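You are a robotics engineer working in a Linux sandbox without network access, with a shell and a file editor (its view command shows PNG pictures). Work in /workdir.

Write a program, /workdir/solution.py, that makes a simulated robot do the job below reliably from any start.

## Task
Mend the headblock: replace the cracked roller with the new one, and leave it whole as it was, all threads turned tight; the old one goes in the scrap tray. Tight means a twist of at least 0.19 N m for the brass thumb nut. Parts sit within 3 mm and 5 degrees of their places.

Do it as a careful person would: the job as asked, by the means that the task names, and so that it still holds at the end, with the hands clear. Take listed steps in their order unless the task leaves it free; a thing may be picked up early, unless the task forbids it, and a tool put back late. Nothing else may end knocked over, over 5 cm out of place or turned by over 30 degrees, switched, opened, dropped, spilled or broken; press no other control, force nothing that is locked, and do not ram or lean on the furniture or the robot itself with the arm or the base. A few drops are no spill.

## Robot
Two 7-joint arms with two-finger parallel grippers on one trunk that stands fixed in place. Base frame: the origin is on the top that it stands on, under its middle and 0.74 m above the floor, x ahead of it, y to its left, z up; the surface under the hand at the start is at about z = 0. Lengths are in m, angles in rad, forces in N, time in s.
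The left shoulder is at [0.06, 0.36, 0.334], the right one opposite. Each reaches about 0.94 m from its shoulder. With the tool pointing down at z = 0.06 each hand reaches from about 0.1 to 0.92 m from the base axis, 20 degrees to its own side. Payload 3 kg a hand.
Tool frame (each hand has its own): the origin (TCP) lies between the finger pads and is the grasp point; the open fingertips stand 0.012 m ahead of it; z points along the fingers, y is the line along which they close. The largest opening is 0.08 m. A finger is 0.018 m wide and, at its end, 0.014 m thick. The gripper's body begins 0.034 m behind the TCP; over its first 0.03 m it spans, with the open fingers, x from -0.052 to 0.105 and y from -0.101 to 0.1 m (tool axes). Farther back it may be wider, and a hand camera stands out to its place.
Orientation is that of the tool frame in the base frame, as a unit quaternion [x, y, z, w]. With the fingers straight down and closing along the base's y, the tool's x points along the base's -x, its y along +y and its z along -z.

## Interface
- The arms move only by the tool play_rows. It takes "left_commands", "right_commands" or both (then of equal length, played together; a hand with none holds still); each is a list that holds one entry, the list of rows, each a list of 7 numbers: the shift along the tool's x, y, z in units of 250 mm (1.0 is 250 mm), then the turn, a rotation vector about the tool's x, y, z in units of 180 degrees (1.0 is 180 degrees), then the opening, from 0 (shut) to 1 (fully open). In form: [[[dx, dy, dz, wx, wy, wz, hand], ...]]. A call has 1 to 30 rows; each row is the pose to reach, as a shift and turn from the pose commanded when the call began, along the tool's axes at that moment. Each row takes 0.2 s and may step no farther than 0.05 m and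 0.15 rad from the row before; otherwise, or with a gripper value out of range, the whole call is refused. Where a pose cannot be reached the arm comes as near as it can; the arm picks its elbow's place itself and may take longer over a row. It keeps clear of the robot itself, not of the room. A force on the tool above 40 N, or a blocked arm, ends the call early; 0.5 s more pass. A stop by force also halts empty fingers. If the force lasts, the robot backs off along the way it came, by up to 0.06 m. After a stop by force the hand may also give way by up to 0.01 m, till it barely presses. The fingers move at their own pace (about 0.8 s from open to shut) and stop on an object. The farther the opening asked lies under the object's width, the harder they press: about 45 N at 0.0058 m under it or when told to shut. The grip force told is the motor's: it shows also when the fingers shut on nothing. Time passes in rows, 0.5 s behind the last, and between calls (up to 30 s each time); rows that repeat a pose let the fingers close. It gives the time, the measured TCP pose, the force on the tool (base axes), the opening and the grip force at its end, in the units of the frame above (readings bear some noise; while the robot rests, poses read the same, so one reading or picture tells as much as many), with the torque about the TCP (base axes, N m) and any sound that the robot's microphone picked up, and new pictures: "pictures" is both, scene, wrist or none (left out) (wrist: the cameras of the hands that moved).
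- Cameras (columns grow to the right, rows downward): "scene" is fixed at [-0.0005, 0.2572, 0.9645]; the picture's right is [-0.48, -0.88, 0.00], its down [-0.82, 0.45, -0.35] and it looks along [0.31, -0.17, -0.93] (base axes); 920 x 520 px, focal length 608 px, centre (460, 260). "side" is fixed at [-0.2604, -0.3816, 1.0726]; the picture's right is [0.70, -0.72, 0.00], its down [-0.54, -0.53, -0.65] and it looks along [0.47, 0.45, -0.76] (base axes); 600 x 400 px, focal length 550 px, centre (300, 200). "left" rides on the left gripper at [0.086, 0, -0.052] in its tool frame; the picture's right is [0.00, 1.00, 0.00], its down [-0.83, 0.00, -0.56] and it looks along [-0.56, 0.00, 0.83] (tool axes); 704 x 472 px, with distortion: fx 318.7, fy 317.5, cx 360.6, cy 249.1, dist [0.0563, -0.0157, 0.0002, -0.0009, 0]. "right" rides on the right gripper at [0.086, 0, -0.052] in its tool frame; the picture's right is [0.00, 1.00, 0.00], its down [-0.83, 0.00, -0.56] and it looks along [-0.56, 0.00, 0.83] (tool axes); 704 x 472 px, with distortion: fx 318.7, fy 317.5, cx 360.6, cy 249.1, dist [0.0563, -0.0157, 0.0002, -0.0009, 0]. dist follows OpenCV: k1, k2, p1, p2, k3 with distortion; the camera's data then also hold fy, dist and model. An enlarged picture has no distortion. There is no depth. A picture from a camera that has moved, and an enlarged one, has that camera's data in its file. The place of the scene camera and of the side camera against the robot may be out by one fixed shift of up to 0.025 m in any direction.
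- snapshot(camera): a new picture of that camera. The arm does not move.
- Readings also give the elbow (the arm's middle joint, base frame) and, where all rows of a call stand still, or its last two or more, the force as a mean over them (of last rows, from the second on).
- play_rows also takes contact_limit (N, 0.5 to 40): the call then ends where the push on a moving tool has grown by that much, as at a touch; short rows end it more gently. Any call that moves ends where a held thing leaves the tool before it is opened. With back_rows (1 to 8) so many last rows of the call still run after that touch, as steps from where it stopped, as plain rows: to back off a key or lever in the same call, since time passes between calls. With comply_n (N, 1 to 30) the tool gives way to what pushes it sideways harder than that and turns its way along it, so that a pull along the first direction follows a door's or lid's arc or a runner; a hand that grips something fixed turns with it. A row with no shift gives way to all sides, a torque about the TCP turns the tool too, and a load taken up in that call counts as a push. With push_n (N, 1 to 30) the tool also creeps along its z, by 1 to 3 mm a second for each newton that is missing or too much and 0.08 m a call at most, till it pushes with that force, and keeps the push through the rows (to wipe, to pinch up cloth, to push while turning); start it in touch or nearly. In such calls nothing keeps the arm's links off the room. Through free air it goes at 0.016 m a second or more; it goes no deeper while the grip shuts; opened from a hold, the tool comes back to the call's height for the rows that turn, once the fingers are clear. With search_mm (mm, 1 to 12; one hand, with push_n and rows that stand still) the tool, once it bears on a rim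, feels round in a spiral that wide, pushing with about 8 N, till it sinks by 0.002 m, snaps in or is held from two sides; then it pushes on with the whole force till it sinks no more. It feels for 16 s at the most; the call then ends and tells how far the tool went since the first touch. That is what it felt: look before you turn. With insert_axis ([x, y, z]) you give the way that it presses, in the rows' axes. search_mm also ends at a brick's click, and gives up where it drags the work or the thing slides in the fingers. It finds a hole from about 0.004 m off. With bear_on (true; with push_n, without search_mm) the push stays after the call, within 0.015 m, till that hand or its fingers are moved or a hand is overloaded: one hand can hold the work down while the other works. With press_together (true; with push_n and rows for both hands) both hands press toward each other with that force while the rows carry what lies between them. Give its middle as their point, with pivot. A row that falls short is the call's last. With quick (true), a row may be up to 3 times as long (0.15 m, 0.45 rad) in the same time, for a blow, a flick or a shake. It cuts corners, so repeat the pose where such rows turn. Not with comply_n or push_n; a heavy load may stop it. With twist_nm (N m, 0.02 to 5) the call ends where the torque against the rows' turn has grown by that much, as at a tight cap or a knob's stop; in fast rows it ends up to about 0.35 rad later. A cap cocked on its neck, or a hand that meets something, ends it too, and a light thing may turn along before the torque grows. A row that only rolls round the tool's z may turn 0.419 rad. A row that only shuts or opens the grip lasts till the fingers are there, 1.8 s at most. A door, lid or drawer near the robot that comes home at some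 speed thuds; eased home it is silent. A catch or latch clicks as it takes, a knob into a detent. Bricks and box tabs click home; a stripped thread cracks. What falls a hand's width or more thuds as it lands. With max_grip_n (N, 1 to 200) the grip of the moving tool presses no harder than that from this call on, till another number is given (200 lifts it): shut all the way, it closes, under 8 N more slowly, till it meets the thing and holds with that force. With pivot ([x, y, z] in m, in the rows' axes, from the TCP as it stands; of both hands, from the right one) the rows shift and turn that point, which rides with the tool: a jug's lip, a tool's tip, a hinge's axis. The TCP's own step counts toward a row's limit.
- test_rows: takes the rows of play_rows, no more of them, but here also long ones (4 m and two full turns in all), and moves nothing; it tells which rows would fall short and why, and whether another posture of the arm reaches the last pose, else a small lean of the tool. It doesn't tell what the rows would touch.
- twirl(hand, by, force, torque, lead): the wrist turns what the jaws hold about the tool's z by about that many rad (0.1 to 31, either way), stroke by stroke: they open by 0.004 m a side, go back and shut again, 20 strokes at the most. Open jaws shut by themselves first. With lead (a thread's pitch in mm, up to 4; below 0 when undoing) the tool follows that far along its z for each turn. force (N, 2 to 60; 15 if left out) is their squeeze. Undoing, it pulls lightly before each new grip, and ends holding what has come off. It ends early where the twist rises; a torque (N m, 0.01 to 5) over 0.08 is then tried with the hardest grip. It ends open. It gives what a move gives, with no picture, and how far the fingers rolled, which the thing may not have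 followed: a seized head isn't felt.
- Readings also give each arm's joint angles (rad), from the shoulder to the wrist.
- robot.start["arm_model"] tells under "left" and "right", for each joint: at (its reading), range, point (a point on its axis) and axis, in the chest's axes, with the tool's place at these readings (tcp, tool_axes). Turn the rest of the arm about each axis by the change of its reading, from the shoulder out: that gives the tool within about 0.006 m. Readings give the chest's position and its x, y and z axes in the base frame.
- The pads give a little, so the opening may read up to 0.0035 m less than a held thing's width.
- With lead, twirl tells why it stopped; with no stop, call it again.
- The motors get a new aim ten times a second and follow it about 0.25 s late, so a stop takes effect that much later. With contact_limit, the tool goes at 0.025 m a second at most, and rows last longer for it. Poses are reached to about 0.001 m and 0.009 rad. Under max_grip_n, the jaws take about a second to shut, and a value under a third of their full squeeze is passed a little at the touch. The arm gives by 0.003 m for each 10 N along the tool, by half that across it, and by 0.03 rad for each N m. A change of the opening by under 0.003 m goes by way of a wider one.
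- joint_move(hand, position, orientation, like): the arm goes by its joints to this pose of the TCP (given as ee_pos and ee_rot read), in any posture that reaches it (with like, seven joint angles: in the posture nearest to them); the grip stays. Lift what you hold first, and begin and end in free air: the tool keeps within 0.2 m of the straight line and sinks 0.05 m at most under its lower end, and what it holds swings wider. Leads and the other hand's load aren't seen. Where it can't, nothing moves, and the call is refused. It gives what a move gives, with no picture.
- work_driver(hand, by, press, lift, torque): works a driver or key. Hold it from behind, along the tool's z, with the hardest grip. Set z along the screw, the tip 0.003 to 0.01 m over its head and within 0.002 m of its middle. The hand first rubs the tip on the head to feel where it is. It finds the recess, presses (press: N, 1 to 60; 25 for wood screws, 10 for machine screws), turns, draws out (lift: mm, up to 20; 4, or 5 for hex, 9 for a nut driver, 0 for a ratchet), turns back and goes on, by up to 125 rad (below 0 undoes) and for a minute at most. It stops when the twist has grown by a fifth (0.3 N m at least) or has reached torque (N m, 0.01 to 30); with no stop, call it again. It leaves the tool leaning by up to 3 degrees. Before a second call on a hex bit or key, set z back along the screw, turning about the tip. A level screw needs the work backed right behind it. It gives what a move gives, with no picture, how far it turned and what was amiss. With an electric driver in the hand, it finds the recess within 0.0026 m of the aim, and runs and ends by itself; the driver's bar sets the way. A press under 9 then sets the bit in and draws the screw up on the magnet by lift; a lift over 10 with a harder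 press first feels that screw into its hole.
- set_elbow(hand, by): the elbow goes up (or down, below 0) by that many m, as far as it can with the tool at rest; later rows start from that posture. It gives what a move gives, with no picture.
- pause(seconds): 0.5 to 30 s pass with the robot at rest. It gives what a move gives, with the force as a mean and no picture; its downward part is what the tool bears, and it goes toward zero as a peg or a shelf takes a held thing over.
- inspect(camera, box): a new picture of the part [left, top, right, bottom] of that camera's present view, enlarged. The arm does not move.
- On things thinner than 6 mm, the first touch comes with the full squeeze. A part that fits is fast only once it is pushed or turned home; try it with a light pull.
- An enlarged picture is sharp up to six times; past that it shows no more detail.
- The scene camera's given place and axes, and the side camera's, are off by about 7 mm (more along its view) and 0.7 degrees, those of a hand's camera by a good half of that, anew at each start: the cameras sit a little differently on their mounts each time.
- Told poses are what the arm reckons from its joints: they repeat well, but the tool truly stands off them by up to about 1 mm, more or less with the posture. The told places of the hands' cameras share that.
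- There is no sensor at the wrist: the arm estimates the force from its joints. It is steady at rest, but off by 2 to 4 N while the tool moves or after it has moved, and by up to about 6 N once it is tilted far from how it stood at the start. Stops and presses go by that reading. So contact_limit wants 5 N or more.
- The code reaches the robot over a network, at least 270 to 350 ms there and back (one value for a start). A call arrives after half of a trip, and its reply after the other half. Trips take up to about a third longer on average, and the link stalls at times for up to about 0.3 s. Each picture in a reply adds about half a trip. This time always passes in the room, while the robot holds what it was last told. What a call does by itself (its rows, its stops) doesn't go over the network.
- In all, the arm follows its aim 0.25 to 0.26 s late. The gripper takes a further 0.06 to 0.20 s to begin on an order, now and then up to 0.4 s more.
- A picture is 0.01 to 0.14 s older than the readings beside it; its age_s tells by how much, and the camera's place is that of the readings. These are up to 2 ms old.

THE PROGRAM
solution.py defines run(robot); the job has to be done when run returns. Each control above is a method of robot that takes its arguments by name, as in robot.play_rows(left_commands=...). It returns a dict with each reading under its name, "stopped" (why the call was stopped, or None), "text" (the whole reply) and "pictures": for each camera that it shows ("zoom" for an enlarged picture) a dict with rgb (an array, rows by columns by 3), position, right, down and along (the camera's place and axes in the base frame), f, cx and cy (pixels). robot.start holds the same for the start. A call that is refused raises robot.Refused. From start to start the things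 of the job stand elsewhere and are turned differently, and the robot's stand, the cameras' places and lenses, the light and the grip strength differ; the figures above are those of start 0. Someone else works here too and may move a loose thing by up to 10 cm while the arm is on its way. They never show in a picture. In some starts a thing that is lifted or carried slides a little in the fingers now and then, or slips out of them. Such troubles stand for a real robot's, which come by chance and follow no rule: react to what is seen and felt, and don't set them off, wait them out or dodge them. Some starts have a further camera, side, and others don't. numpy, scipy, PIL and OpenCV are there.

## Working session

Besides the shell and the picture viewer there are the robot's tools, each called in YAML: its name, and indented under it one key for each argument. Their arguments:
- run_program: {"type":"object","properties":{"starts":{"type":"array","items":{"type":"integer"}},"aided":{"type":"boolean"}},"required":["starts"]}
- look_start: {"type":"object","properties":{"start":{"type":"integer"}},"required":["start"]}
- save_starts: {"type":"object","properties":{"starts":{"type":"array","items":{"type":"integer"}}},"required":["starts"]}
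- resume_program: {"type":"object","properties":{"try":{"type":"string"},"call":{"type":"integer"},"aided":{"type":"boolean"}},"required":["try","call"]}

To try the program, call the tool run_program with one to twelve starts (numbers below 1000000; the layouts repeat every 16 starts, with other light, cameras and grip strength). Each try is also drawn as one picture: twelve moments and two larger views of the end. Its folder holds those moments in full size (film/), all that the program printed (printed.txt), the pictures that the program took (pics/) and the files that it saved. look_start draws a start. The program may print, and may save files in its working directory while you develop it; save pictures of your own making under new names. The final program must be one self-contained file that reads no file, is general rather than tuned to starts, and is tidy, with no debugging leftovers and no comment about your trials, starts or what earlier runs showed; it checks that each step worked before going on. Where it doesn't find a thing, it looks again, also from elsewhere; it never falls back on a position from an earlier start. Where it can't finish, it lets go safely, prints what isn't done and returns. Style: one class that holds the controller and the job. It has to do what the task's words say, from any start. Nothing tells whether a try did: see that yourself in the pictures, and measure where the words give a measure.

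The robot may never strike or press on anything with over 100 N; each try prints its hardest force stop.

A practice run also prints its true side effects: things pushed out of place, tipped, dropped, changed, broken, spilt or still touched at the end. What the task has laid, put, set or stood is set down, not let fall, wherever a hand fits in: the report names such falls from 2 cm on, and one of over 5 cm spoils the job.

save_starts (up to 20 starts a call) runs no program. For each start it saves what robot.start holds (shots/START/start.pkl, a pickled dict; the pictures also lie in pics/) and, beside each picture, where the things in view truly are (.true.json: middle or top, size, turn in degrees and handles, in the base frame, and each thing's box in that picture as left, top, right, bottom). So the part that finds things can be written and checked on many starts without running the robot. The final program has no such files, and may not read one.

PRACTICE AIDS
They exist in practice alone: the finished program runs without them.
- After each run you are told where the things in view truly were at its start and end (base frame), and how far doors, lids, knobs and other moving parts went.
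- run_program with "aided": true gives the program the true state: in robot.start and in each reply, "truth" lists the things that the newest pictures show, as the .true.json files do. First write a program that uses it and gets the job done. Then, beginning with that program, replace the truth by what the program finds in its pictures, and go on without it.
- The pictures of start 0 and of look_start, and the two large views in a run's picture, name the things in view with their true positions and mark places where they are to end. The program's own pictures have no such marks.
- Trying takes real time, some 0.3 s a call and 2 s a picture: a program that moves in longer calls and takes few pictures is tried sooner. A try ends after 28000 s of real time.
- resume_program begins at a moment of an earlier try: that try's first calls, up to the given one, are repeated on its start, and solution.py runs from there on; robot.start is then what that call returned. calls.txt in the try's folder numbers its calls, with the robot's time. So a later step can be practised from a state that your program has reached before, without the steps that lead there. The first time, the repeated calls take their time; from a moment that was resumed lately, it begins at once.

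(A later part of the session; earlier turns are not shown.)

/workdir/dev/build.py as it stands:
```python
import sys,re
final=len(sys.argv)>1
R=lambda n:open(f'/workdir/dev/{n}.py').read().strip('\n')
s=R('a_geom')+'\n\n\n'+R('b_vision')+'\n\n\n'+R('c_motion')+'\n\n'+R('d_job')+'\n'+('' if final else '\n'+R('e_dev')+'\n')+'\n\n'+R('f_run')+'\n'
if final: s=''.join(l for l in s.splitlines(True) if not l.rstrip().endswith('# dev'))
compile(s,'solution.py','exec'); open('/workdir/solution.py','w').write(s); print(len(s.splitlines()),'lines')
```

```bash
cd /workdir && cat dev/c_motion.py; cat dev/xb.py dev/x2.py dev/xp
```

```text
# ---------------------------------------------------------------- the controller and the job

PITCH = 0.001
THREAD = 0.0058
LIGHT_GRIP, FIRM_GRIP, HARD_GRIP = 14, 38, 48
ROOM_TO_TURN, ROOM_TO_GRASP, ROOM_TO_LEAN = 0.42, 0.34, 0.3
LEANS = (0.0, -0.16, -0.32, -0.48, 0.32)
TABLE, TABLE_REACH = np.array([0.33, 0.03, 0.0]), (0.33, 0.55)
STATIONS = [((0.28, 0.05, 0.36), 0, 20), ((0.3, -0.15, 0.42), 90, 30), ((0.3, 0.12, 0.4), 90, 10)]
MORE_STATIONS = [((0.28, 0.2, 0.34), 45, 10), ((0.34, 0.05, 0.36), 170, 15), ((0.32, -0.18, 0.36), 10, 20)]
CALIBRATION_STATIONS = [(0, 0.21, 0), (0, 0.125, 0.025), (60, 0.15, 0), (120, 0.14, 0.01), (180, 0.125, 0.025), (180, 0.2, 0)]


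class Trouble(Exception):
    """A step could not be done."""


class NoWay(Trouble):
    """The robot can't bring the hand where it is wanted."""


def part(name, shape, seat, seated=True):
    """A part of the job. On its seat (in the headblock's frame) it may stand proud; off it, it has a pose or is lost."""
    return SimpleNamespace(name=name, shape=shape, seat=seat, seated=seated, proud=0.0, pose=None, lost=False)


class HeadblockMender:
    def __init__(self, robot):
        self.robot = robot
        self.state = robot.start
        self.arms = {hand: read_arm(robot.start, hand) for hand in SIDE}
        self.aims = {hand: self.measured(hand) for hand in SIDE}
        self.doubt = {hand: 1.0 for hand in SIDE}
        self.openings = {hand: FULL_OPENING for hand in SIDE}
        self.hand = 'right'
        self.mounts = {hand: np.zeros(6) for hand in SIDE}
        self.calibrated = set()
        self.shunned = None
        self.views = []
        self.bumps = np.zeros((0, 3))
        self.empty = np.zeros(ROOM.shape[:3], bool)
        self.block = self.leaflet = self.scrap_tray = self.spares_tray = None
        self.nuts = [part('nut', NUT, stud + NUT_SEAT * UP) for stud in STUDS]
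        self.cover = part('cover', COVER, COVER_SEAT * UP)
        self.old_roller = part('cracked roller', OLD_ROLLER, SPINDLE + ROLLER_SEAT * UP)
        self.new_roller = part('new roller', NEW_ROLLER, SPINDLE + ROLLER_SEAT * UP, seated=False)
        self.parts = self.nuts + [self.cover, self.old_roller, self.new_roller]
        self.cover_bearing = 0.0
        self.held = self.grip = self.squeeze = None

    # ------------------------------------------------------------ readings and rows

    def call(self, control, **arguments):
        try:
            reply = getattr(self.robot, control)(**arguments)
        except self.robot.Refused as refusal:
            self.note('REFUSAL', control, refusal)  # dev
            raise NoWay(f'the robot refuses ({refusal})') from refusal
        if 'left_ee_pos' in reply:
            self.state = reply
        return reply

    def reading(self, name, hand=None):
        return np.array(self.state[f'{hand or self.hand}_{name}'])

    def measured(self, hand=None):
        return placed(self.reading('ee_pos', hand), Rotation.from_quat(self.reading('ee_rot', hand)).as_matrix())

    @property
    def aim(self):
        """The pose last commanded, which the rows of the next call start from."""
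        return self.aims[self.hand]

    @property
    def arm(self):
        return self.arms[self.hand]

    def rows(self, poses, openings):
        rows, last = [], np.zeros(3)
        for pose, opening in zip(poses, openings):
            turn = turn_between(self.aim.axes, pose.axes)
            the_long_way = turn * (1 - 2 * np.pi / max(np.linalg.norm(turn), 1e-6))
            last = turn if np.linalg.norm(turn - last) < np.pi else the_long_way
            rows.append([*((pose.at - self.aim.at) @ self.aim.axes / 0.25), *(last / np.pi), opening / FULL_OPENING])
        return [np.array(rows).tolist()]

    def play(self, poses, openings=None, touching=False, **limits):
        """Plays the poses; tells whether the tool got to the last one. A stop that no limit asked for is a trouble."""
        openings = openings or [self.openings[self.hand]] * len(poses)
        for first in range(0, len(poses), 30):
            batch, grips = poses[first:first + 30], openings[first:first + 30]
            start = self.aim
            reply = self.call('play_rows', **{f'{self.hand}_commands': self.rows(batch, grips)}, **limits)
            self.openings[self.hand] = grips[-1]
            end, now = batch[-1], self.measured()
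            off = turn_between(end.axes, now.axes)
            if reply['stopped'] or np.linalg.norm(now.at - end.at) > 0.005 or np.linalg.norm(off) > 0.05:
                self.note('stop', reply['stopped'], now.at, end.at, self.reading('wrist_force'))  # dev
                way = end.at - start.at
                if 'contact_limit' in limits and self.still_held():
                    now = placed(start.at + way * ((now.at - start.at) @ way) / (way @ way), end.axes)
                self.aims[self.hand], self.doubt[self.hand] = now, 1.0
                self.check_hold()
                if reply['stopped'] and not limits:
                    raise Trouble('the arm met something')
                return False
            self.doubt[self.hand] += 0.01 + (np.linalg.norm(end.at - start.at) / 0.2) ** 2
            gain = 0.0 if touching else self.doubt[self.hand] / (self.doubt[self.hand] + 1)
            self.doubt[self.hand] *= 1 - gain
            self.aims[self.hand] = placed(end.at + gain * (now.at - end.at), end.axes @ turned(min(gain, 0.25) * off))
            self.check_hold()
        return True

    def holds(self, part):
        return part.shape.widths[0] < self.reading('gripper_width') < part.shape.widths[1]

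    def still_held(self):
        return not self.held or self.reading('gripper_width') > self.held.shape.widths[0] - 0.003

    def check_hold(self):
        if not self.still_held():
            part, self.held = self.held, None
            part.lost = not part.seated
            last = joined(self.measured(), self.grip)
            part.pose = placed(at_height(last.at, part.shape.half[2]), spun(bearing_of(last)))
            raise Trouble(f'the {part.name} slipped out of the fingers')

    @property
    def load(self):
        """The held part as a box in the tool's frame."""
        if self.held:
            corners = carried(self.grip, corners_of(self.held.shape))
            return (*self.grip.at[:2], *np.ptp(corners, axis=0)[:2] / 2, corners[:, 2].max())
        return None

    def shift(self, point, axes=None, step=0.04, **limits):
        goal = placed(point, self.aim.axes if axes is None else axes)
        return self.play(glide(self.aim, goal, step), **limits)

    def open_jaws(self, opening):
        self.play([self.aim], [min(opening, FULL_OPENING)], touching=True)

    def shut_jaws(self, squeeze):
        if self.openings[self.hand] or squeeze != self.squeeze:
            self.squeeze = squeeze
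            self.play([self.aim], [0.0], touching=True, max_grip_n=squeeze)
            self.note('shut', squeeze, self.reading('gripper_width'), self.reading('finger_force'), self.reading('wrist_force'))  # dev

    def in_reach(self, poses):
        poses = poses[::-1][::int(np.ceil(len(poses) / 30))][::-1]
        rows = self.rows(poses, [self.openings[self.hand]] * len(poses))
        verdict = self.call('test_rows', **{f'{self.hand}_commands': rows})['text']
        if 'fall short' in verdict: self.note('refused', verdict[-260:])  # dev
        return 'fall short' not in verdict

    def swing(self, pose, posture):
        """Goes to the pose by the joints; tells whether the robot agreed to."""
        try:
            reply = self.call('joint_move', hand=self.hand, position=pose.at.tolist(), like=posture.tolist(),
                              orientation=Rotation.from_matrix(pose.axes).as_quat().tolist())
        except NoWay:
            return False
        there = not reply['stopped'] and np.linalg.norm(self.measured().at - pose.at) < 0.004
        self.aims[self.hand], self.doubt[self.hand] = pose if there else self.measured(), 0.5
        self.check_hold()
        if reply['stopped']:
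            raise Trouble('the arm met something')
        return there

    # ------------------------------------------------------------ planning and travel

    def other_balls(self):
        return arm_balls(self.arms[OTHER[self.hand]], self.reading('joint angles', OTHER[self.hand]))

    def follow(self, postures, sequences):
        """The postures after each pose of the sequences, and the least margin on each."""
        margins, visited, other = np.inf, [], self.other_balls()
        for poses in zip(*sequences):
            postures, miss = inverse(self.arm, postures, np.array([pose.at for pose in poses]),
                                     np.array([pose.axes for pose in poses]))
            margin = np.where(miss < 0.002, posture_margin(self.arm, postures, other), -0.05 - miss)
            margins = np.minimum(margins, margin)
            visited.append(postures)
        return visited, margins

    def plans(self, sequences, costs, tops, opening, wanted=0.015):
        """Ranks sequences of poses, best first, each with the posture that suits it."""
        swivels = np.array([-0.4, 0.0, 0.4, 0.8])
        repeated = [sequence for sequence in sequences for _ in swivels]
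        seeds = [seed_posture(self.arm, sequence[0], swivel) for sequence in sequences for swivel in swivels]
        visited, margins = self.follow(np.array(seeds), repeated)
        margins = margins.reshape(len(sequences), -1)
        scores = np.minimum(margins, 0.025) + 2 * np.minimum(margins - 0.002, 0) - 0.002 * np.abs(swivels - 0.3)
        found, tops = [], tops[tops[:, 2] > TRAY_FLOOR + 0.001]
        for index, (sequence, cost) in enumerate(zip(sequences, costs)):
            best = scores[index].argmax()
            if margins[index, best] < -0.012:
                continue
            room = min(hand_margin(pose, opening, tops, None if step else self.load) for step, pose in enumerate(sequence))
            found.append(SimpleNamespace(
                index=index, poses=sequence, posture=visited[0][index * len(swivels) + best], room=room,
                margin=margins[index, best], score=scores[index, best] + min(room, wanted) + 2 * min(room, 0) - cost))
        return sorted((plan for plan in found if plan.room > -0.02), key=lambda plan: -plan.score)

    def route(self, goal, sweep, tops):
        """Up, across and down to the goal, no higher than the things on the way ask for."""
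        start, opening, load = self.aim, float(self.reading('gripper_width')), self.load
        for height in np.arange(min(start.at[2], goal.at[2]), 0.46, 0.015):
            first, last = (placed(at_height(pose.at, max(height, pose.at[2])), pose.axes) for pose in (start, goal))
            if all(hand_margin(pose, opening, tops, load) > 0.02 for pose in glide(first, last, 0.015, 0.07, sweep)):
                break
        rise = glide(start, first) + [first] if first.at[2] > start.at[2] + 1e-4 else []
        sink = [last] + glide(last, goal) if last.at[2] > goal.at[2] + 1e-4 else []
        return rise + glide(first, last, sweep=sweep) + sink

    def travel(self, plan, tops):
        """Brings the hand to the plan's first pose, in a posture that can do the rest."""
        goal, posture = plan.poses[0], self.reading('joint angles')
        sweep = wrapped(yaw_of(goal.axes) - yaw_of(self.aim.axes))
        bearings = (plan.posture[0] + plan.posture[2]) - (posture[0] + posture[2])
        by_joints = self.arm.side * (bearings - (plan.posture[6] - posture[6]))
        sweep += 2 * np.pi * np.round((by_joints - sweep) / (2 * np.pi))
        path, rest = self.route(goal, sweep, tops), plan.poses[1:]
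        start_margin = posture_margin(self.arm, posture, self.other_balls())[0]
        roomy = self.follow(posture, [path + rest])[1][0] > min(plan.margin, start_margin, 0.012) - 0.004
        if roomy and self.in_reach(path + rest):
            return self.play(path)
        if self.change_posture(plan, tops):
            return not rest or self.in_reach(rest)
        path = self.route(goal, sweep, tops)
        return not roomy and self.in_reach(path + rest) and self.play(path)

    def change_posture(self, plan, tops):
        goal, opening = plan.poses[0], float(self.reading('gripper_width'))
        for height in np.arange(min(self.aim.at[2], goal.at[2]), 0.46, 0.03):
            ends = [placed(at_height(pose.at, max(height, pose.at[2])), pose.axes) for pose in (self.aim, goal)]
            first = inverse(self.arm, self.reading('joint angles'), ends[0].at, ends[0].axes)[0][0]
            last = inverse(self.arm, plan.posture, ends[1].at, ends[1].axes)[0][0]
            _, _, tcps, tools = forward(self.arm, np.linspace(first, last, 20))
            if min(hand_margin(placed(tcp, tool), opening, tops, self.load) for tcp, tool in zip(tcps, tools)) > 0.03 \
                    and tcps[:, 2].min() > 0.07:
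                break
        if ends[0].at[2] > self.aim.at[2] + 1e-4:
            self.shift(ends[0].at)
        return self.swing(ends[1], last) and (ends[1].at[2] < goal.at[2] + 1e-4 or self.shift(goal.at, goal.axes))

    def go(self, plans, tops):
        """Travels to the start of the best plan that the robot can follow."""
        for plan in plans[:6]:
            self.note('plan', plan.index, 'margin %.3f room %.3f' % (plan.margin, plan.room), plan.poses[-1].at, 'yaw %.0f lean %.2f' % (np.degrees(yaw_of(plan.poses[0].axes)), lean_of(plan.poses[0].axes)))  # dev
            if self.travel(plan, tops):
                return plan
        raise NoWay('the arm finds no way there')

    def park(self):
        """Folds the arm away, high up, with the flat of its shoulder toward the work."""
        posture = np.array([0.6, -0.1, -0.86, 1.75, -0.08, 1.45, -0.8])
        _, _, tcp, tool = forward(self.arm, posture)
        self.shift(at_height(self.aim.at, max(self.aim.at[2], 0.4)))
        self.swing(placed(tcp[0], tool[0]), posture)

    def change_hands(self):
        """Parks the working arm and brings the other one over the table."""
        self.park()
        self.hand = OTHER[self.hand]
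        self.note('HAND', self.hand)  # dev
        ready = placed([0.36, -0.05 * self.arm.side, 0.4], pointing_down(self.arm.side * np.pi / 4))
        self.swing(ready, inverse(self.arm, seed_posture(self.arm, ready, 0.3), ready.at, ready.axes)[0][0])

    def ease(self, hand, places):
        """How well an arm lies for the places: (point, least distance from the shoulder that the work there wants)."""
        distances = np.array([apart(point, self.arms[hand].points[0]) for point, _ in places])
        lack = min(0.0, *(distances - [least for _, least in places]), *(0.8 - distances))
        return lack + 0.015 * (hand == self.hand) - 0.2 * (hand == self.shunned)

def bare(robot,layout,hand='right',opening=0.0):
    import pickle
    m=HeadblockMender.__new__(HeadblockMender)
    st=pickle.load(open(f'/workdir/shots/{layout}/start.pkl','rb'))
    m.robot=robot; m.state=robot.start; m.hand=hand
    m.arms={h:read_arm(st,h) for h in SIDE}
    m.aims={h:m.measured(h) for h in SIDE}; m.openings={h:opening for h in SIDE}; m.held=None; m.doubt={h:1 for h in SIDE}
    np.set_printoptions(precision=2,suppress=True,linewidth=200)
    return m

def restore(robot,run,n):
    """the controller as it was at look n of a dev run (resume at the n-th snapshot call)"""
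    import pickle
    S=[]
    with open(f'/workdir/runs/{run}/states.pkl','rb') as f:
        with suppress(EOFError):
            while True: S.append(pickle.load(f))
    st=[s for s in S if s['shot']==n][0]
    m=HeadblockMender.__new__(HeadblockMender); m.squeeze=None; m.bumps=np.zeros((0,3)); m.__dict__.update(st); m.robot=robot; m.views=[]
    m.empty=np.unpackbits(st['empty'])[:ROOM[...,0].size].reshape(ROOM.shape[:3]).astype(bool)
    start=pickle.load(open(f'/workdir/shots/{int(run.split("start")[1])%16}/start.pkl','rb'))
    m.arms={h:read_arm(start,h) for h in SIDE}
    for p in m.parts: p.shape={'nut':NUT,'cover':COVER,'cracked roller':OLD_ROLLER,'new roller':NEW_ROLLER}[p.name]
    np.set_printoptions(precision=3,suppress=True,linewidth=200)
    return m

def drop_test(m,part,cases):
    """cases: (tag, function giving the point, lean)"""
    for tag,where,yaw,lean in cases:
        t0=m.state['time_s']; m.note('CASE',tag)
        def carry():
            m.choose_hand((m.pose_of(part).at,ROOM_TO_GRASP)); m.fetch(part); m.lift()
            point=where(); tops=m.tops()
            yaws=np.radians(np.arange(0,360,45)) if yaw is None else bearing_of(m.block)+yaw+np.array([0,np.pi])
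            poses=[[placed(point-pointing_down(y,lean)@m.grip.at,pointing_down(y,lean))] for y in yaws]
            m.go(m.plans(poses,[0.001*abs(wrapped(y-yaw_of(m.aim.axes))) for y in yaws],tops,0.05),tops)
            with suppress(Trouble):
                w=float(m.reading('gripper_width'))+0.005
                m.play([m.aim]*6,[w]*4+[0.0]*2,touching=True)
                m.play([m.aim]*2,[0.0]*2,touching=True)
            m.let_go()
        if not m.attempt('carry',carry): break
        t1=m.state['time_s']
        m.survey(); m.find_block(m.views,0.25)
        ok=m.attempt('recover',lambda:None)
        m.look()
        print(tag,'OK' if ok else 'FAILED','%.0f+%.0f s'%(t1-t0,m.state['time_s']-t1),'seated' if part.seated else part.pose.at,m.true(part,m.pose_of(part)),flush=True)
        if not ok: break
def run(robot):
    m=restore(robot,'031_start124',42)
    nut=m.nuts[0]
    B=lambda *p: (lambda: carried(m.block,p))
    drop_test(m,nut,[('cover',B(0.03,0.0,0.115),None,0),('edge',B(0.05,0.024,0.115),None,0),('ledge',B(0.0,-0.042,0.11),None,0),
      ('stud',B(0.074,0.003,0.115),None,0),('scrap',lambda:m.scrap_tray.at+(0.02,0.01,0.11),None,0),
      ('ledge2',B(-0.03,0.045,0.11),None,0),('rim',lambda:carried(m.spares_tray,(0.066,0,0.1)),None,0)])
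#!/bin/bash
cd /workdir; python3 dev/build.py >/dev/null; cat solution.py dev/xb.py dev/x2.py > tmp/s.py; cp tmp/s.py solution.py
```

```bash
cd /workdir && cat dev/a_geom.py; cat dev/off.py; cat runs/046_start124/printed.txt | tail -30
```

```text
"""Mends the headblock: nuts off, cover off, roller swapped, cover on, nuts tight."""
from contextlib import suppress
from itertools import pairwise
from types import SimpleNamespace

import cv2
import numpy as np
from scipy import ndimage
from scipy.spatial import cKDTree
from scipy.spatial.transform import Rotation

UP = np.array([0.0, 0.0, 1.0])
SIDE = {'right': 1.0, 'left': -1.0}
OTHER = {'right': 'left', 'left': 'right'}
FULL_OPENING = 0.08
FINGERTIP = 0.012


# ---------------------------------------------------------------- poses

def turned(vector):
    return Rotation.from_rotvec(vector).as_matrix()


def turn_between(first, second):
    """The rotation vector that takes the first axes to the second, in the first axes."""
    return Rotation.from_matrix(first.T @ second).as_rotvec()


def spun(yaw):
    return turned(yaw * UP)


def pointing_down(yaw, lean=0.0):
    """Tool axes with the camera looking toward yaw; a lean raises the camera's side."""
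    return spun(yaw) @ np.diag([-1.0, 1.0, -1.0]) @ turned([0.0, lean, 0.0])


def yaw_of(axes):
    return np.arctan2(-axes[0, 1], axes[1, 1])


def lean_of(axes):
    return np.arcsin(np.clip(axes[2, 0], -1, 1))


def heading(yaw):
    return np.array([np.cos(yaw), np.sin(yaw), 0.0])


def wrapped(angle, period=2 * np.pi):
    return (angle + period / 2) % period - period / 2


def at_height(point, z):
    return np.array([point[0], point[1], z])


def apart(first, second):
    return np.hypot(first[..., 0] - second[..., 0], first[..., 1] - second[..., 1])


def placed(point, axes):
    return SimpleNamespace(at=np.array(point, float), axes=axes)


def raised(pose, by):
    return placed(pose.at + by * UP, pose.axes)


def backed(tool, by):
    return placed(tool.at - by * tool.axes[:, 2], tool.axes)


def within(frame, pose):
    """The pose in the frame's own axes."""
    return placed((pose.at - frame.at) @ frame.axes, frame.axes.T @ pose.axes)


def joined(frame, pose):
    """The pose, given in the frame's own axes, in the base frame."""
    return placed(frame.at + frame.axes @ pose.at, frame.axes @ pose.axes)


def glide(start, end, step=0.04, turn=0.14, sweep=None):
    """Poses from start (left out) to end; sweep is the change of yaw, if not the shortest."""
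    if sweep is None:
        sweep = wrapped(yaw_of(end.axes) - yaw_of(start.axes))
    tilt = turn_between(spun(sweep) @ start.axes, end.axes)
    count = max(np.linalg.norm(end.at - start.at) / step, (abs(sweep) + np.linalg.norm(tilt)) / turn)
    count = max(1, int(np.ceil(count)))
    return [placed(start.at + share * (end.at - start.at), spun(share * sweep) @ start.axes @ turned(share * tilt))
            for share in np.arange(1, count + 1) / count]


# ---------------------------------------------------------------- the arms and what they must miss

def read_arm(start, hand):
    model, chest = start['arm_model'][hand], np.array(start['chest position'])
    frame = np.array(start['chest axes']).T
    low, high = np.array(model['range']).T
    axes = np.array(model['axis']) @ frame.T
    return SimpleNamespace(
        zero=np.array(model['at']), low=low, high=high, side=SIDE[hand],
        points=np.array(model['point']) @ frame.T + chest, axes=axes / np.linalg.norm(axes, axis=1)[:, None],
        tcp=frame @ model['tcp'] + chest,
        tool=Rotation.from_matrix(frame @ np.array(model['tool_axes']).T).as_matrix())


def forward(arm, postures):
    """Joint points, joint axes, TCP and tool axes for many postures."""
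    postures = np.atleast_2d(postures)
    frame, shift = np.tile(np.eye(3), (len(postures), 1, 1)), np.zeros((len(postures), 3))
    points, axes = [], []
    for joint in range(7):
        points.append(frame @ arm.points[joint] + shift)
        axes.append(frame @ arm.axes[joint])
        frame = frame @ turned(np.outer(postures[:, joint] - arm.zero[joint], arm.axes[joint]))
        shift = points[-1] - frame @ arm.points[joint]
    return np.stack(points, 1), np.stack(axes, 1), frame @ arm.tcp + shift, frame @ arm.tool


def inverse(arm, postures, at, tool_axes, rounds=25):
    """The nearest postures that reach the poses, and by how much each misses."""
    postures = np.atleast_2d(postures).copy()
    for _ in range(rounds):
        points, axes, tcp, tool = forward(arm, postures)
        twist = Rotation.from_matrix(tool_axes @ tool.transpose(0, 2, 1)).as_rotvec()
        error = np.hstack([at - tcp, 0.3 * twist])
        miss = np.linalg.norm(error, axis=1)
        if miss.max() < 3e-4:
            break
        rates = np.concatenate([np.cross(axes, tcp[:, None] - points), 0.3 * axes], 2)
        damped = rates.transpose(0, 2, 1) @ rates + 1e-4 * np.eye(6)
        change = (rates @ np.linalg.solve(damped, error[..., None]))[..., 0]
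        change *= np.minimum(1, 0.4 / (np.abs(change).max(1, keepdims=True) + 1e-9))
        postures = np.clip(postures + change, arm.low, arm.high)
    return postures, miss


def seed_posture(arm, pose, swivel):
    """A rough elbow-up posture for the pose, with the elbow swung outward by swivel."""
    reach = pose.at - arm.points[0]
    bearing = arm.side * np.arctan2(reach[1], reach[0])
    middle = (arm.low[6] + arm.high[6]) / 2
    roll = middle + wrapped(bearing - arm.side * yaw_of(pose.axes) + 0.5 * swivel - middle)
    posture = [bearing - swivel, 0.4, swivel, 2.2, -0.8 * swivel, 0.6, roll]
    return np.clip(posture, arm.low + 0.1, arm.high - 0.1)


def arm_balls(arm, postures):
    """The arm as balls: 6 for its foot and shoulder, then the links, then 9 for the hand."""
    points, axes, tcp, tool = forward(arm, postures)
    shoulder, upper, elbow, wrist = points[:, 0], points[:, 2], points[:, 3], points[:, 5]
    forearm = axes[:, 4] * np.sign(np.sum(axes[:, 4] * (wrist - elbow), 1))[:, None]
    x, y, z = tool[..., 0], tool[..., 1], tool[..., 2]
    balls = [(shoulder - k * UP, r) for k, r in ((0.19, 0.065), (0.13, 0.065), (0.06, 0.07))]
    balls += [(shoulder + k * axes[:, 1], 0.065) for k in (-0.07, 0, 0.07)]
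    balls += [(shoulder + k * (upper - shoulder), 0.065) for k in (0.25, 0.45, 0.65, 0.85)]
    balls += [(elbow + k * axes[:, 3], 0.06) for k in (-0.055, 0, 0.055)]
    balls += [(wrist - k * forearm, 0.058) for k in (0.33, 0.27, 0.21)]
    balls += [(wrist - k * forearm - 0.075 * axes[:, 5], 0.04) for k in (0.14, 0.07, 0)]
    balls += [(wrist, 0.055)]
    balls += [(tcp - k * z, 0.05) for k in (0.245, 0.19, 0.135, 0.055)]
    balls += [(tcp - 0.058 * z + k * y, 0.025) for k in (-0.079, -0.05, 0.05, 0.079)]
    balls += [(tcp - 0.062 * z + 0.085 * x, 0.03)]
    return np.stack([centre for centre, _ in balls], 1), np.array([radius for _, radius in balls])


def posture_margin(arm, postures, other_balls):
    """How far the postures stay from the trunk, the arms' feet, the other arm, the own shoulder and the joints' ends."""
    postures = np.atleast_2d(postures)
    centres, radii = arm_balls(arm, postures)
    moving, sizes = centres[:, 6:], radii[6:]
    trunk = np.hypot(moving[..., 0], moving[..., 1]) - 0.03 - sizes
    bracket = np.maximum(np.abs(moving - [0.0, 0.0, 0.05]) - [0.075, 0.035, 0.06], 0)
    bracket = np.linalg.norm(bracket, axis=2) - sizes
    beside = np.minimum(apart(moving, arm.points[0]), apart(moving, other_balls[0][0, 0])) - 0.097
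    feet = np.hypot(np.maximum(beside, 0), np.maximum(moving[..., 2] - 0.155, 0)) - sizes
    other = np.linalg.norm(moving[:, :, None] - other_balls[0][0], axis=3) - sizes[:, None] - other_balls[1]
    own = np.linalg.norm(centres[:, -10:, None] - centres[:, None, :6], axis=3) - radii[-10:, None] - radii[:6]
    joints = 0.2 * np.minimum(postures - arm.low, arm.high - postures).min(1)
    return np.min([trunk.min(1), bracket.min(1), feet.min(1), other.min((1, 2)), own.min((1, 2)), joints], axis=0)


def hand_margin(pose, opening, tops, load=None):
    """How far the hand stays from the tops of things. Each box is (x, y, half x, half y, lowest z)."""
    local = (tops[apart(tops, pose.at) < 0.3] - pose.at) @ pose.axes
    if not len(local):
        return 0.1
    half = opening / 2
    boxes = [(0, 0, 0.052, 0.101, -0.034), (0.08, 0, 0.032, 0.03, -0.032),
             (0, 0, 0.009, half + 0.014, FINGERTIP), (0, 0, 0.011, half + 0.034, -0.008)]
    boxes = np.array(boxes + ([load] if load else []))
    beyond = np.stack([np.abs(local[:, None, 0] - boxes[:, 0]) - boxes[:, 2],
                       np.abs(local[:, None, 1] - boxes[:, 1]) - boxes[:, 3],
                       local[:, None, 2] - boxes[:, 4]], 2)
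    return (np.linalg.norm(np.maximum(beyond, 0), axis=2) + np.minimum(beyond.max(2), 0)).min()


# offline controller from a recorded state
exec(open('/workdir/dev/lib.py').read())
exec(compile(open('/workdir/solution.py').read(),'solution.py','exec'))
def mender(run,n,layout=None):
    S=states('/workdir/runs/'+run); st=[s for s in S if s['shot']==n][0]
    m=HeadblockMender.__new__(HeadblockMender); m.__dict__.update(st)
    m.empty=np.unpackbits(st['empty'])[:ROOM[...,0].size].reshape(ROOM.shape[:3]).astype(bool)
    lay=int(run.split('start')[1])%16
    start=pickle.load(open(f'/workdir/shots/{lay}/start.pkl','rb'))
    m.arms={h:read_arm(start,h) for h in SIDE}
    for p in m.parts: p.shape={'nut':NUT,'cover':COVER,'cracked roller':OLD_ROLLER,'new roller':NEW_ROLLER}[p.name]
    m.note=lambda *a: print(*a); m.record=lambda: None
    return m
def plot(m,extra=(),size=1.0):
    im=np.full((int(700*size),int(1100*size),3),255,np.uint8)
    px=lambda p:(int((0.58-p[1])*1000*size),int((0.66-p[0])*1000*size))
    for p in m.tops(): c=int(max(0,220-p[2]*2500)); cv2.circle(im,px(p),max(1,int(3*size)),(c,c,c),-1)
    for a in m.arms.values(): cv2.circle(im,px(a.points[0]),int(100*size),(255,0,0),1)
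    for pts,col in extra: cv2.polylines(im,[np.array([px(p) for p in pts])],True,col,1)
    return im
cover OK 22+71 s [0.3796 0.2701 0.0072] true off [-1.4  2.1  0.2]
recover: the nut does not lie as it seemed to.
edge OK 30+237 s [0.3787 0.272  0.0069] true off [-1.3  2.  -0.1]
ledge OK 28+68 s [0.3804 0.2706 0.0071] true off [-1.6  1.6  0.1]
stud OK 30+25 s [0.3343 0.0939 0.0069] true off [-0.7  1.9 -0.1]
scrap OK 31+30 s [ 0.2896 -0.0396  0.0108] true off [-0.4  1.4 -0.2]
carry: the nut does not lie as it seemed to.
carry: the fingers meet something beside the nut.
carry: the fingers meet something beside the nut.
carry: the fingers meet something beside the nut.
carry: the fingers meet something beside the nut.
carry: the fingers meet something beside the nut.
carry: the fingers meet something beside the nut.
carry: the fingers meet something beside the nut.
```

```bash
cd /workdir && python3 dev/build.py && grep -n "CASE" runs/046_start124/log.txt; awk '/CASE scrap/,0' runs/046_start124/log.txt | grep -v sight | cut -c1-190 | head -120
```

```text
1816 lines
1:439.0 CASE cover
47:531.8 CASE edge
162:798.9 CASE ledge
208:894.1 CASE stud
235:948.9 CASE scrap
262:1009.7 CASE ledge2
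948.9 CASE scrap
948.9 STEP carry
948.9 plan 12 margin 0.149 room 0.002 [0.3343 0.0939 0.0144] yaw -170 lean 0.00
962.5 look 120 [0.3337 0.094  0.1347]
964.4 look 121 [0.3342 0.0943 0.0547]
964.4 fetch nut q 0.91 [0.3347 0.0937 0.0078] [ 0.3036 -0.014   0.5654] true off [-0.3  1.7  0.8]
968.7 lower gap 0.2 off [-0.3  0.3] [-2.6 -0.4  1.6]
970.4 shut 38 0.0244 38.3 [-1.5 -1.8  2.9]
972.5 plan 4 margin 0.045 room 0.077 [ 0.3035 -0.0759  0.1174] yaw 180 lean 0.00
987.6 look 122 [0.2805 0.0506 0.3598]
992.1 look 123 [ 0.2999 -0.1503  0.4205]
995.4 look 124 [0.3005 0.1206 0.3993]
995.4 block q 0.88 s 392 [0.2478 0.1267 0.    ] [-0.0401 -0.1903  0.0191] turn 0.00 true off [ -1.2   2.7 -35. ]
995.4 STEP recover
995.4 plan 0 margin 0.047 room 0.102 [ 0.3031 -0.0759  0.16  ] yaw 90 lean 0.00
1000.1 look 125 [ 0.3023 -0.077   0.1597]
1000.1 plan 0 margin 0.047 room 0.109 [ 0.3031 -0.0759  0.16  ] yaw 170 lean 0.00
1003.9 look 126 [ 0.3035 -0.0753  0.1603]
1003.9 plan 0 margin 0.047 room 0.106 [ 0.3031 -0.0759  0.16  ] yaw 10 lean 0.00
1009.7 look 127 [ 0.3032 -0.076   0.1603]
1009.7 fallen nut [ 0.2896 -0.0396  0.0108] tilt 0 true off [-0.4  1.4 -0.2]
1009.7 look 128 [ 0.3032 -0.076   0.1603]
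1009.7 CASE ledge2
1009.7 STEP carry
1009.7 plan 7 margin 0.058 room -0.002 [ 0.2896 -0.0396  0.0183] yaw 78 lean 0.00
1018.1 look 129 [ 0.2898 -0.0398  0.1385]
1018.1 plan 8 margin 0.065 room 0.006 [ 0.2895 -0.0397  0.0301] yaw 60 lean 0.00
1024.3 stop stopped in row 14 (right hand): the force on the tool changed by as much as was asked; the commanded pose now lies on the row's line, as far along as the tool got [ 0.2894 -0.039
1024.3 lower gap 0.2 off [-0.1 -0.1] [-1.1  0.2  2. ]
1030.3 plan 10 margin 0.044 room -0.005 [ 0.2605 -0.0475  0.0186] yaw 145 lean 0.00
1033.9 look 130 [ 0.2601 -0.0468  0.1378]
1033.9 plan 10 margin 0.052 room 0.005 [ 0.2626 -0.0472  0.03  ] yaw 120 lean 0.00
1040.2 stop stopped in row 13 (right hand): the force on the tool changed by as much as was asked; the commanded pose now lies on the row's line, as far along as the tool got [ 0.2624 -0.047
1040.2 lower gap 0.8 off [-0.2 -0.7] [-0.8 -1.   0.2]
1046.2 plan 8 margin 0.055 room -0.001 [ 0.2926 -0.0472  0.0185] yaw 100 lean 0.00
1048.2 look 131 [ 0.293  -0.048   0.1366]
1048.2 plan 9 margin 0.062 room 0.010 [ 0.2922 -0.0462  0.0301] yaw 90 lean 0.00
1054.3 stop stopped in row 14 (right hand): the force on the tool changed by as much as was asked; the commanded pose now lies on the row's line, as far along as the tool got [ 0.2928 -0.046
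1054.3 lower gap 0.3 off [0.6 0. ] [-1.2 -1.1  1.1]
1060.5 plan 4 margin 0.058 room -0.002 [ 0.3182 -0.0612  0.0186] yaw 10 lean 0.00
1063.8 look 132 [ 0.3184 -0.062   0.1381]
1063.8 plan 5 margin 0.060 room 0.010 [ 0.3159 -0.0599  0.03  ] yaw -30 lean 0.00
1070.3 stop stopped in row 13 (right hand): the force on the tool changed by as much as was asked; the commanded pose now lies on the row's line, as far along as the tool got [ 0.316  -0.060
1070.3 lower gap 0.3 off [ 0.1 -0.5] [-1.5 -0.9  3.1]
1076.4 plan 7 margin 0.055 room -0.001 [ 0.2899 -0.0449  0.0185] yaw 78 lean 0.00
1080.6 look 133 [ 0.2896 -0.0449  0.1376]
1080.6 plan 9 margin 0.063 room 0.009 [ 0.2905 -0.0449  0.03  ] yaw 90 lean 0.00
1086.5 stop stopped in row 13 (right hand): the force on the tool changed by as much as was asked; the commanded pose now lies on the row's line, as far along as the tool got [ 0.2904 -0.044
1086.5 lower gap 0.5 off [-0.1  0.8] [-0.8  0.   1.7]
1092.4 TROUBLE the nut does not lie as it seemed to
1093.8 STEP carry
1099.1 look 134 [0.2807 0.0499 0.3596]
1103.4 look 135 [ 0.3009 -0.1506  0.4197]
1106.7 look 136 [0.2996 0.1204 0.4   ]
1106.7 block q 0.87 s 387 [0.2477 0.1268 0.0001] [-0.0768  0.1127  0.0635] turn -0.02 true off [ -1.3   2.8 -34.9]
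1106.7 plan 0 margin 0.060 room 0.114 [ 0.3165 -0.0599  0.16  ] yaw 90 lean 0.00
1111.1 look 137 [ 0.3172 -0.0595  0.1593]
1111.1 plan 0 margin 0.060 room 0.104 [ 0.3165 -0.0599  0.16  ] yaw 170 lean 0.00
1115.2 look 138 [ 0.3161 -0.0606  0.1597]
1115.2 plan 0 margin 0.060 room 0.102 [ 0.3165 -0.0599  0.16  ] yaw 10 lean 0.00
1121.0 look 139 [ 0.3166 -0.0593  0.1604]
1121.0 fallen nut [ 0.3165 -0.0598  0.0108] tilt 1 true off [-0.5  1.2 -0.2]
1121.0 plan 7 margin 0.058 room -0.002 [ 0.3165 -0.0598  0.0183] yaw 78 lean 0.00
1129.7 look 140 [ 0.3165 -0.0595  0.1385]
1129.7 plan 8 margin 0.065 room 0.006 [ 0.3163 -0.0599  0.0301] yaw 60 lean 0.00
1136.0 stop stopped in row 14 (right hand): the force on the tool changed by as much as was asked; the commanded pose now lies on the row's line, as far along as the tool got [ 0.316  -0.06 
1136.0 lower gap 0.5 off [-0.3 -0.1] [-2.1 -0.8  1. ]
1142.1 plan 6 margin 0.053 room -0.001 [ 0.3313 -0.0859  0.0186] yaw 55 lean 0.00
1144.0 look 141 [ 0.3321 -0.0859  0.1374]
1144.0 plan 7 margin 0.060 room 0.012 [ 0.3315 -0.084   0.0302] yaw 30 lean 0.00
1150.3 stop stopped in row 13 (right hand): the force on the tool changed by as much as was asked; the commanded pose now lies on the row's line, as far along as the tool got [ 0.3317 -0.084
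1150.3 lower gap 0.2 off [ 0.2 -0.3] [-1.5 -1.   1.9]
1156.0 plan 3 margin 0.041 room 0.005 [ 0.3315 -0.114   0.0187] yaw -12 lean 0.00
1158.7 look 142 [ 0.3316 -0.1139  0.138 ]
1160.6 look 143 [ 0.3309 -0.111   0.0577]
1160.6 fetch nut q 0.91 [ 0.3305 -0.1107  0.0109] [-0.1527 -0.1083 -0.1498] true off [-0.5  1.3 -0.1]
1164.2 stop stopped in row 5 (right hand): the force on the tool changed by as much as was asked; the commanded pose now lies on the row's line, as far along as the tool got [ 0.3308 -0.1107
1164.2 lower gap 17.7 off [0.3 0. ] [-2.5 -0.3  2.6]
1165.3 stop stopped in row 2 (right hand): the force on the tool changed by as much as was asked; the commanded pose now lies on the row's line, as far along as the tool got [ 0.3308 -0.1108
1165.3 lower gap 17.7 off [ 0.3 -0.1] [-2.1 -1.5  1.5]
1165.3 TROUBLE the fingers meet something beside the nut
1167.0 STEP carry
1171.0 look 144 [0.2805 0.0504 0.3607]
1175.4 look 145 [ 0.3003 -0.1501  0.4196]
1178.8 look 146 [0.3002 0.1205 0.3992]
1178.8 block q 0.86 s 384 [0.2477 0.1268 0.0001] [0.0282 0.0001 0.0613] turn 0.01 true off [ -1.3   2.8 -34.9]
1178.8 plan 7 margin 0.042 room -0.001 [ 0.3306 -0.1106  0.0185] yaw 78 lean 0.00
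1184.3 look 147 [ 0.3303 -0.1116  0.139 ]
1184.3 plan 8 margin 0.048 room 0.007 [ 0.3303 -0.1108  0.0302] yaw 60 lean 0.00
1190.6 stop stopped in row 14 (right hand): the force on the tool changed by as much as was asked; the commanded pose now lies on the row's line, as far along as the tool got [ 0.3301 -0.110
1190.6 lower gap 0.1 off [-0.2  0.3] [-1.8 -0.8  1. ]
1196.3 plan 5 margin 0.043 room -0.001 [ 0.3515 -0.132   0.0187] yaw 33 lean 0.00
1198.6 look 148 [ 0.3506 -0.1318  0.1381]
1198.6 plan 7 margin 0.050 room 0.010 [ 0.3507 -0.1311  0.03  ] yaw 30 lean 0.00
1205.0 stop stopped in row 14 (right hand): the force on the tool changed by as much as was asked; the commanded pose now lies on the row's line, as far along as the tool got [ 0.3511 -0.131
1205.0 lower gap 0.3 off [ 0.4 -0.4] [-0.9  0.3  1.5]
1211.1 plan 1 margin 0.026 room 0.007 [ 0.3247 -0.1461  0.0185] yaw -57 lean 0.00
1215.7 look 149 [ 0.3244 -0.1464  0.139 ]
1217.9 look 150 [ 0.3251 -0.1452  0.0587]
1217.9 fetch nut q 0.78 [ 0.3249 -0.1455  0.0113] [-0.2833  0.0498  0.2586] true off [-0.1  1.5  0.3]
1221.3 stop stopped in row 4 (right hand): the force on the tool changed by as much as was asked; the commanded pose now lies on the row's line, as far along as the tool got [ 0.3251 -0.1461
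1221.3 lower gap 21.6 off [ 0.2 -0.6] [-1.7  0.4  2. ]
1222.6 stop stopped in row 2 (right hand): the force on the tool changed by as much as was asked; the commanded pose now lies on the row's line, as far along as the tool got [ 0.3252 -0.146 
1222.6 lower gap 21.6 off [ 0.3 -0.5] [ 0.3 -0.9  0.8]
1222.6 TROUBLE the fingers meet something beside the nut
1224.0 STEP carry
1228.7 look 151 [0.2806 0.0511 0.36  ]
1233.1 look 152 [ 0.3003 -0.1505  0.4203]
1236.4 look 153 [0.3003 0.1197 0.4   ]
1236.4 block q 0.89 s 395 [0.2477 0.1268 0.    ] [ 0.0039 -0.0033  0.0346] turn -0.01 true off [ -1.3   2.8 -35. ]
1236.4 plan 8 margin 0.026 room -0.001 [ 0.3252 -0.1456  0.0186] yaw 100 lean 0.00
1241.8 look 154 [ 0.3249 -0.1457  0.1381]
1241.8 plan 8 margin 0.033 room 0.008 [ 0.3255 -0.1455  0.0302] yaw 60 lean 0.00
1249.2 stop stopped in row 14 (right hand): the force on the tool changed by as much as was asked; the commanded pose now lies on the row's line, as far along as the tool got [ 0.3253 -0.145
1249.2 lower gap 0.3 off [-0.2  0.2] [-0.5 -0.7  0.5]
1254.9 plan 5 margin 0.024 room -0.001 [ 0.3405 -0.1714  0.0187] yaw 33 lean 0.00
1257.8 look 155 [ 0.3408 -0.1713  0.1374]
1257.8 plan 7 margin 0.031 room 0.008 [ 0.3409 -0.1698  0.0302] yaw 30 lean 0.00
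1264.1 stop stopped in row 13 (right hand): the force on the tool changed by as much as was asked; the commanded pose now lies on the row's line, as far along as the tool got [ 0.3405 -0.169
1264.1 lower gap 0.2 off [-0.4 -0.1] [-0.4  0.   2.1]
```

```bash
cd /workdir && sed -n 1,190p dev/b_vision.py
```

```text
# ---------------------------------------------------------------- pictures

def ramp(value, low, high):
    return np.clip((value - low) / (high - low), 0, 1)


def shades_of(rgb):
    """For each colour of interest, how much each pixel has it (0 to 1), judged against the grey table."""
    logs = np.log(rgb + 4)
    sample = logs[::6, ::6].reshape(-1, 3)
    grey = (np.abs(np.diff(sample, axis=1)).max(1) < 0.2) & (sample.mean(1) > 3.8) & (sample.mean(1) < 5.15)
    red, green, blue = np.moveaxis(logs - np.median(sample[grey] if grey.any() else sample, axis=0), 2, 0)
    warm, yellow, light = red - green, green - blue, (red + green + blue) / 3
    tint = np.maximum(np.abs(warm), np.abs(yellow))
    glare = ramp(rgb.max(2), 225, 245)
    cream = ramp(light, 0.1, 0.3) * np.maximum(ramp(warm + yellow, 0.03, 0.08), glare) * ramp(tint, 0.3, 0.2)
    pale = ramp(light + np.clip(warm + yellow, -0.1, 0.15), 0.22, 0.36) * ramp(tint, 0.3, 0.2)
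    return {
        'brass': ramp(yellow, 0.2, 0.4) * ramp(yellow - warm, 0.05, 0.2) * ramp(warm, -0.15, -0.03),
        'brown': ramp(yellow, 0.15, 0.25) * ramp(warm, 0.15, 0.25) * ramp(warm, 0.8, 0.6),
        'red': ramp(warm, 0.55, 0.8), 'green': ramp(warm, -0.25, -0.45) * ramp(yellow, 0.1, 0.3),
        'dark': ramp(light, -0.55, -0.9) * ramp(tint, 0.45, 0.3), 'cream': cream, 'pale': pale,
        'table': ramp(tint, 0.14, 0.1) * ramp(light, -1.0, -0.8) * ramp(light, 0.7, 0.55) * (1 - cream)}


def view_of(picture, mount):
    """A picture with its camera. The error of the mount (turn, shift) is shared by all views of a hand."""
    rgb = cv2.GaussianBlur(picture['rgb'].astype(np.float32), (0, 0), 0.7)
    axes = Rotation.from_matrix(np.array([picture[name] for name in ('right', 'down', 'along')]).T).as_matrix()
    return SimpleNamespace(
        rgb=rgb, told=placed(picture['position'], axes), mount=mount, shades=shades_of(rgb),
        focal=np.array([picture['f'], picture.get('fy', picture['f'])]),
        middle=np.array([picture['cx'], picture['cy']]), lens=np.array(picture.get('dist', np.zeros(5))),
        clear=np.ones(rgb.shape[:2], np.float32))


def eye_of(view):
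    return placed(view.told.at + view.told.axes @ view.mount[3:], view.told.axes @ turned(view.mount[:3]))


def project(view, points):
    """The pixels of the points; far outside the picture for those that the lens doesn't take in."""
    eye = eye_of(view)
    local = (points - eye.at) @ eye.axes
    x, y = np.moveaxis(local[..., :2] / np.maximum(local[..., 2:], 1e-4), -1, 0)
    k1, k2, p1, p2, k3 = view.lens
    square = np.minimum(x * x + y * y, 2.5)
    radial = 1 + square * (k1 + square * (k2 + square * k3))
    bent = np.stack([x * radial + 2 * p1 * x * y + p2 * (square + 2 * x * x),
                     y * radial + 2 * p2 * x * y + p1 * (square + 2 * y * y)], -1)
    return np.where((square < 2.5)[..., None], bent * view.focal + view.middle, -1e3)


def sampled(image, pixels):
    grid = np.ascontiguousarray(pixels if pixels.ndim == 3 else pixels[None], np.float32)
    values = cv2.remap(image, grid, None, cv2.INTER_LINEAR)
    return values if pixels.ndim == 3 else values[0]


def hide(view, points, border=4):
    """Marks what lies behind the hull of the points as not seen."""
    pixels = project(view, points)
    pixels = pixels[pixels[:, 0] > -999]
    if len(pixels) > 2:
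        hull = cv2.convexHull(np.round(pixels).astype(np.int32))
        cv2.fillConvexPoly(view.clear, hull, 0)
        cv2.polylines(view.clear, [hull], True, 0, 2 * border)


def without(view, hulls):
    """A copy of the view in which the things with these corners don't show."""
    view = SimpleNamespace(**{**vars(view), 'clear': view.clear.copy()})
    for corners in hulls:
        hide(view, corners, 1)
    return view


def carried(pose, points):
    return np.asarray(points) @ pose.axes.T + pose.at


# ---------------------------------------------------------------- fitting shapes to the edges in pictures

def edges_of(shape, eye):
    """Points and directions of the edges that show from the eye, in the shape's own frame."""
    shape = shape.underside if eye[2] < 0 and shape.underside else shape
    points, directions = [], []

    def spacing(point):
        return np.linalg.norm(point - eye) / 130

    def arc(middle, radius, start, end):
        count = int(np.ceil(radius * (end - start) / spacing(middle))) + 1
        angles = start + (end - start) * (np.arange(count) + 0.5) / count
        outward = np.stack([np.cos(angles), np.sin(angles), 0 * angles], 1)
        points.append(middle + radius * outward)
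        directions.append(np.cross(UP, outward))

    def line(start, end):
        length = np.linalg.norm(end - start)
        count = int(length / (1.5 * spacing((start + end) / 2))) + 1
        points.append(start + np.outer((np.arange(count) + 0.5) / count, end - start))
        directions.append(np.tile((end - start) / length, (count, 1)))

    for x, y, radius, low, high in shape.rounds:
        toward = np.arctan2(eye[1] - y, eye[0] - x)
        half = np.arccos(radius / max(radius, np.hypot(eye[0] - x, eye[1] - y)))
        for z, whole in ((low, eye[2] < low), (high, eye[2] > high)):
            if whole or half > 0.5:
                arc(np.array([x, y, z]), radius, toward - (np.pi if whole else half), toward + (np.pi if whole else half))
        if half > 0.5:
            for side in (toward - half, toward + half):
                line(np.array([x, y, low]) + radius * heading(side), np.array([x, y, high]) + radius * heading(side))
    for x, y, radius, z in shape.rings:
        if eye[2] / z > 1:
            arc(np.array([x, y, z]), radius, 0, 2 * np.pi)
    for start, end in shape.lines:
        line(np.array(start), np.array(end))
    for start, end in shape.skirts:
        outward = at_height(np.add(start, end) / 2, 0)
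        if (eye - start) @ outward > 0:
            line(np.array(start), np.array(end))
    return np.vstack(points), np.vstack(directions)


def probe(view, shape, pose, reach):
    """The contrast across the shape's edges within reach pixels, and how each edge moves with the pose and mount."""
    eye = eye_of(view)
    points, directions = edges_of(shape, (eye.at - pose.at) @ pose.axes)
    points, directions = carried(pose, points), directions @ pose.axes.T
    pixels = project(view, points)
    inside = sampled(view.clear, pixels) > 0.99
    inside &= (pixels > 4).all(1) & (pixels < np.array(view.clear.shape[::-1]) - 5).all(1)
    if inside.sum() < 6:
        return None
    points, directions, pixels = points[inside], directions[inside], pixels[inside]
    rates = np.stack([project(view, points + 1e-5 * axis) - pixels for axis in np.eye(3)], 2) / 1e-5
    along = (rates @ directions[..., None])[..., 0]
    along /= np.linalg.norm(along, axis=1, keepdims=True) + 1e-9
    across = along[:, ::-1] * [1, -1]
    rate = (across[:, None] @ rates)[:, 0]
    strip = pixels[:, None] + np.arange(-reach - 1, reach + 2)[:, None] * across[:, None]
    before, middle, after = (sampled(view.rgb, strip + side * along[:, None]) for side in (-1, 0, 1))
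    colours = before + middle + after
    change = np.linalg.norm(colours[:, 2:] - colours[:, :-2], axis=2) / 3
    sideways = np.linalg.norm(after - before, axis=2)[:, 1:-1]
    contrast = np.maximum(change - sideways, 0) / (np.linalg.norm(middle, axis=2).mean(1, keepdims=True) + 60)
    return SimpleNamespace(
        change=change, contrast=contrast * sampled(view.clear, strip[:, 1:-1]),
        by_pose=np.hstack([rate, np.cross(points - pose.at, rate)]),
        by_mount=-np.hstack([np.cross(points - eye.at, rate) @ eye.axes, rate @ eye.axes]))


def firmness(contrast):
    return contrast / (contrast + 0.06)


def nudged(pose, change):
    return placed(pose.at + change[:3], turned(change[3:]) @ pose.axes)


def gap_between(first, second):
    return np.concatenate([second.at - first.at, first.axes @ turn_between(first.axes, second.axes)])


def sweep(views, shape, pose, spans, frame=np.eye(3), reach=18):
    """The pose within the spans (three shifts, three turns) at which the shape's edges meet most contrast."""
    probes = [found for found in (probe(view, shape, pose, reach) for view in views) if found]
    if not probes:
        return pose
    rates, firm = np.vstack([p.by_pose for p in probes]), firmness(np.vstack([p.contrast for p in probes]))
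    best, dice = np.zeros(6), np.random.default_rng(0)
    for scale in (1.0, 0.35, 0.12):
        tries = best + scale * dice.uniform(-1, 1, (1200, 6)) * spans @ np.kron(np.eye(2), frame.T)
        tries[0] = best
        offsets = np.round(tries @ rates.T).astype(int)
        scores = firm[np.arange(len(firm)), np.clip(offsets + reach, 0, 2 * reach)] * (np.abs(offsets) <= reach)
        best = tries[scores.sum(1).argmax()]
    return nudged(pose, best)


def matched(found):
    """For each probed edge, how many pixels off the likeliest edge in the picture is, and its weight."""
    reach = found.change.shape[1] // 2
    before, peak, after = found.change[:, :-2], found.change[:, 1:-1], found.change[:, 2:]
    offsets = np.arange(1 - reach, reach) + 0.5 * (before - after) / np.minimum(before - 2 * peak + after, -1e-6)
    firm = firmness(found.contrast[:, 1:-1]) * ((peak >= before) & (peak > after))
    choice = np.arange(len(firm)), (firm / (1 + (np.clip(offsets, -9, 9) / 2) ** 2)).argmax(1)
    return np.clip(offsets[choice], -reach, reach), firm[choice]
```

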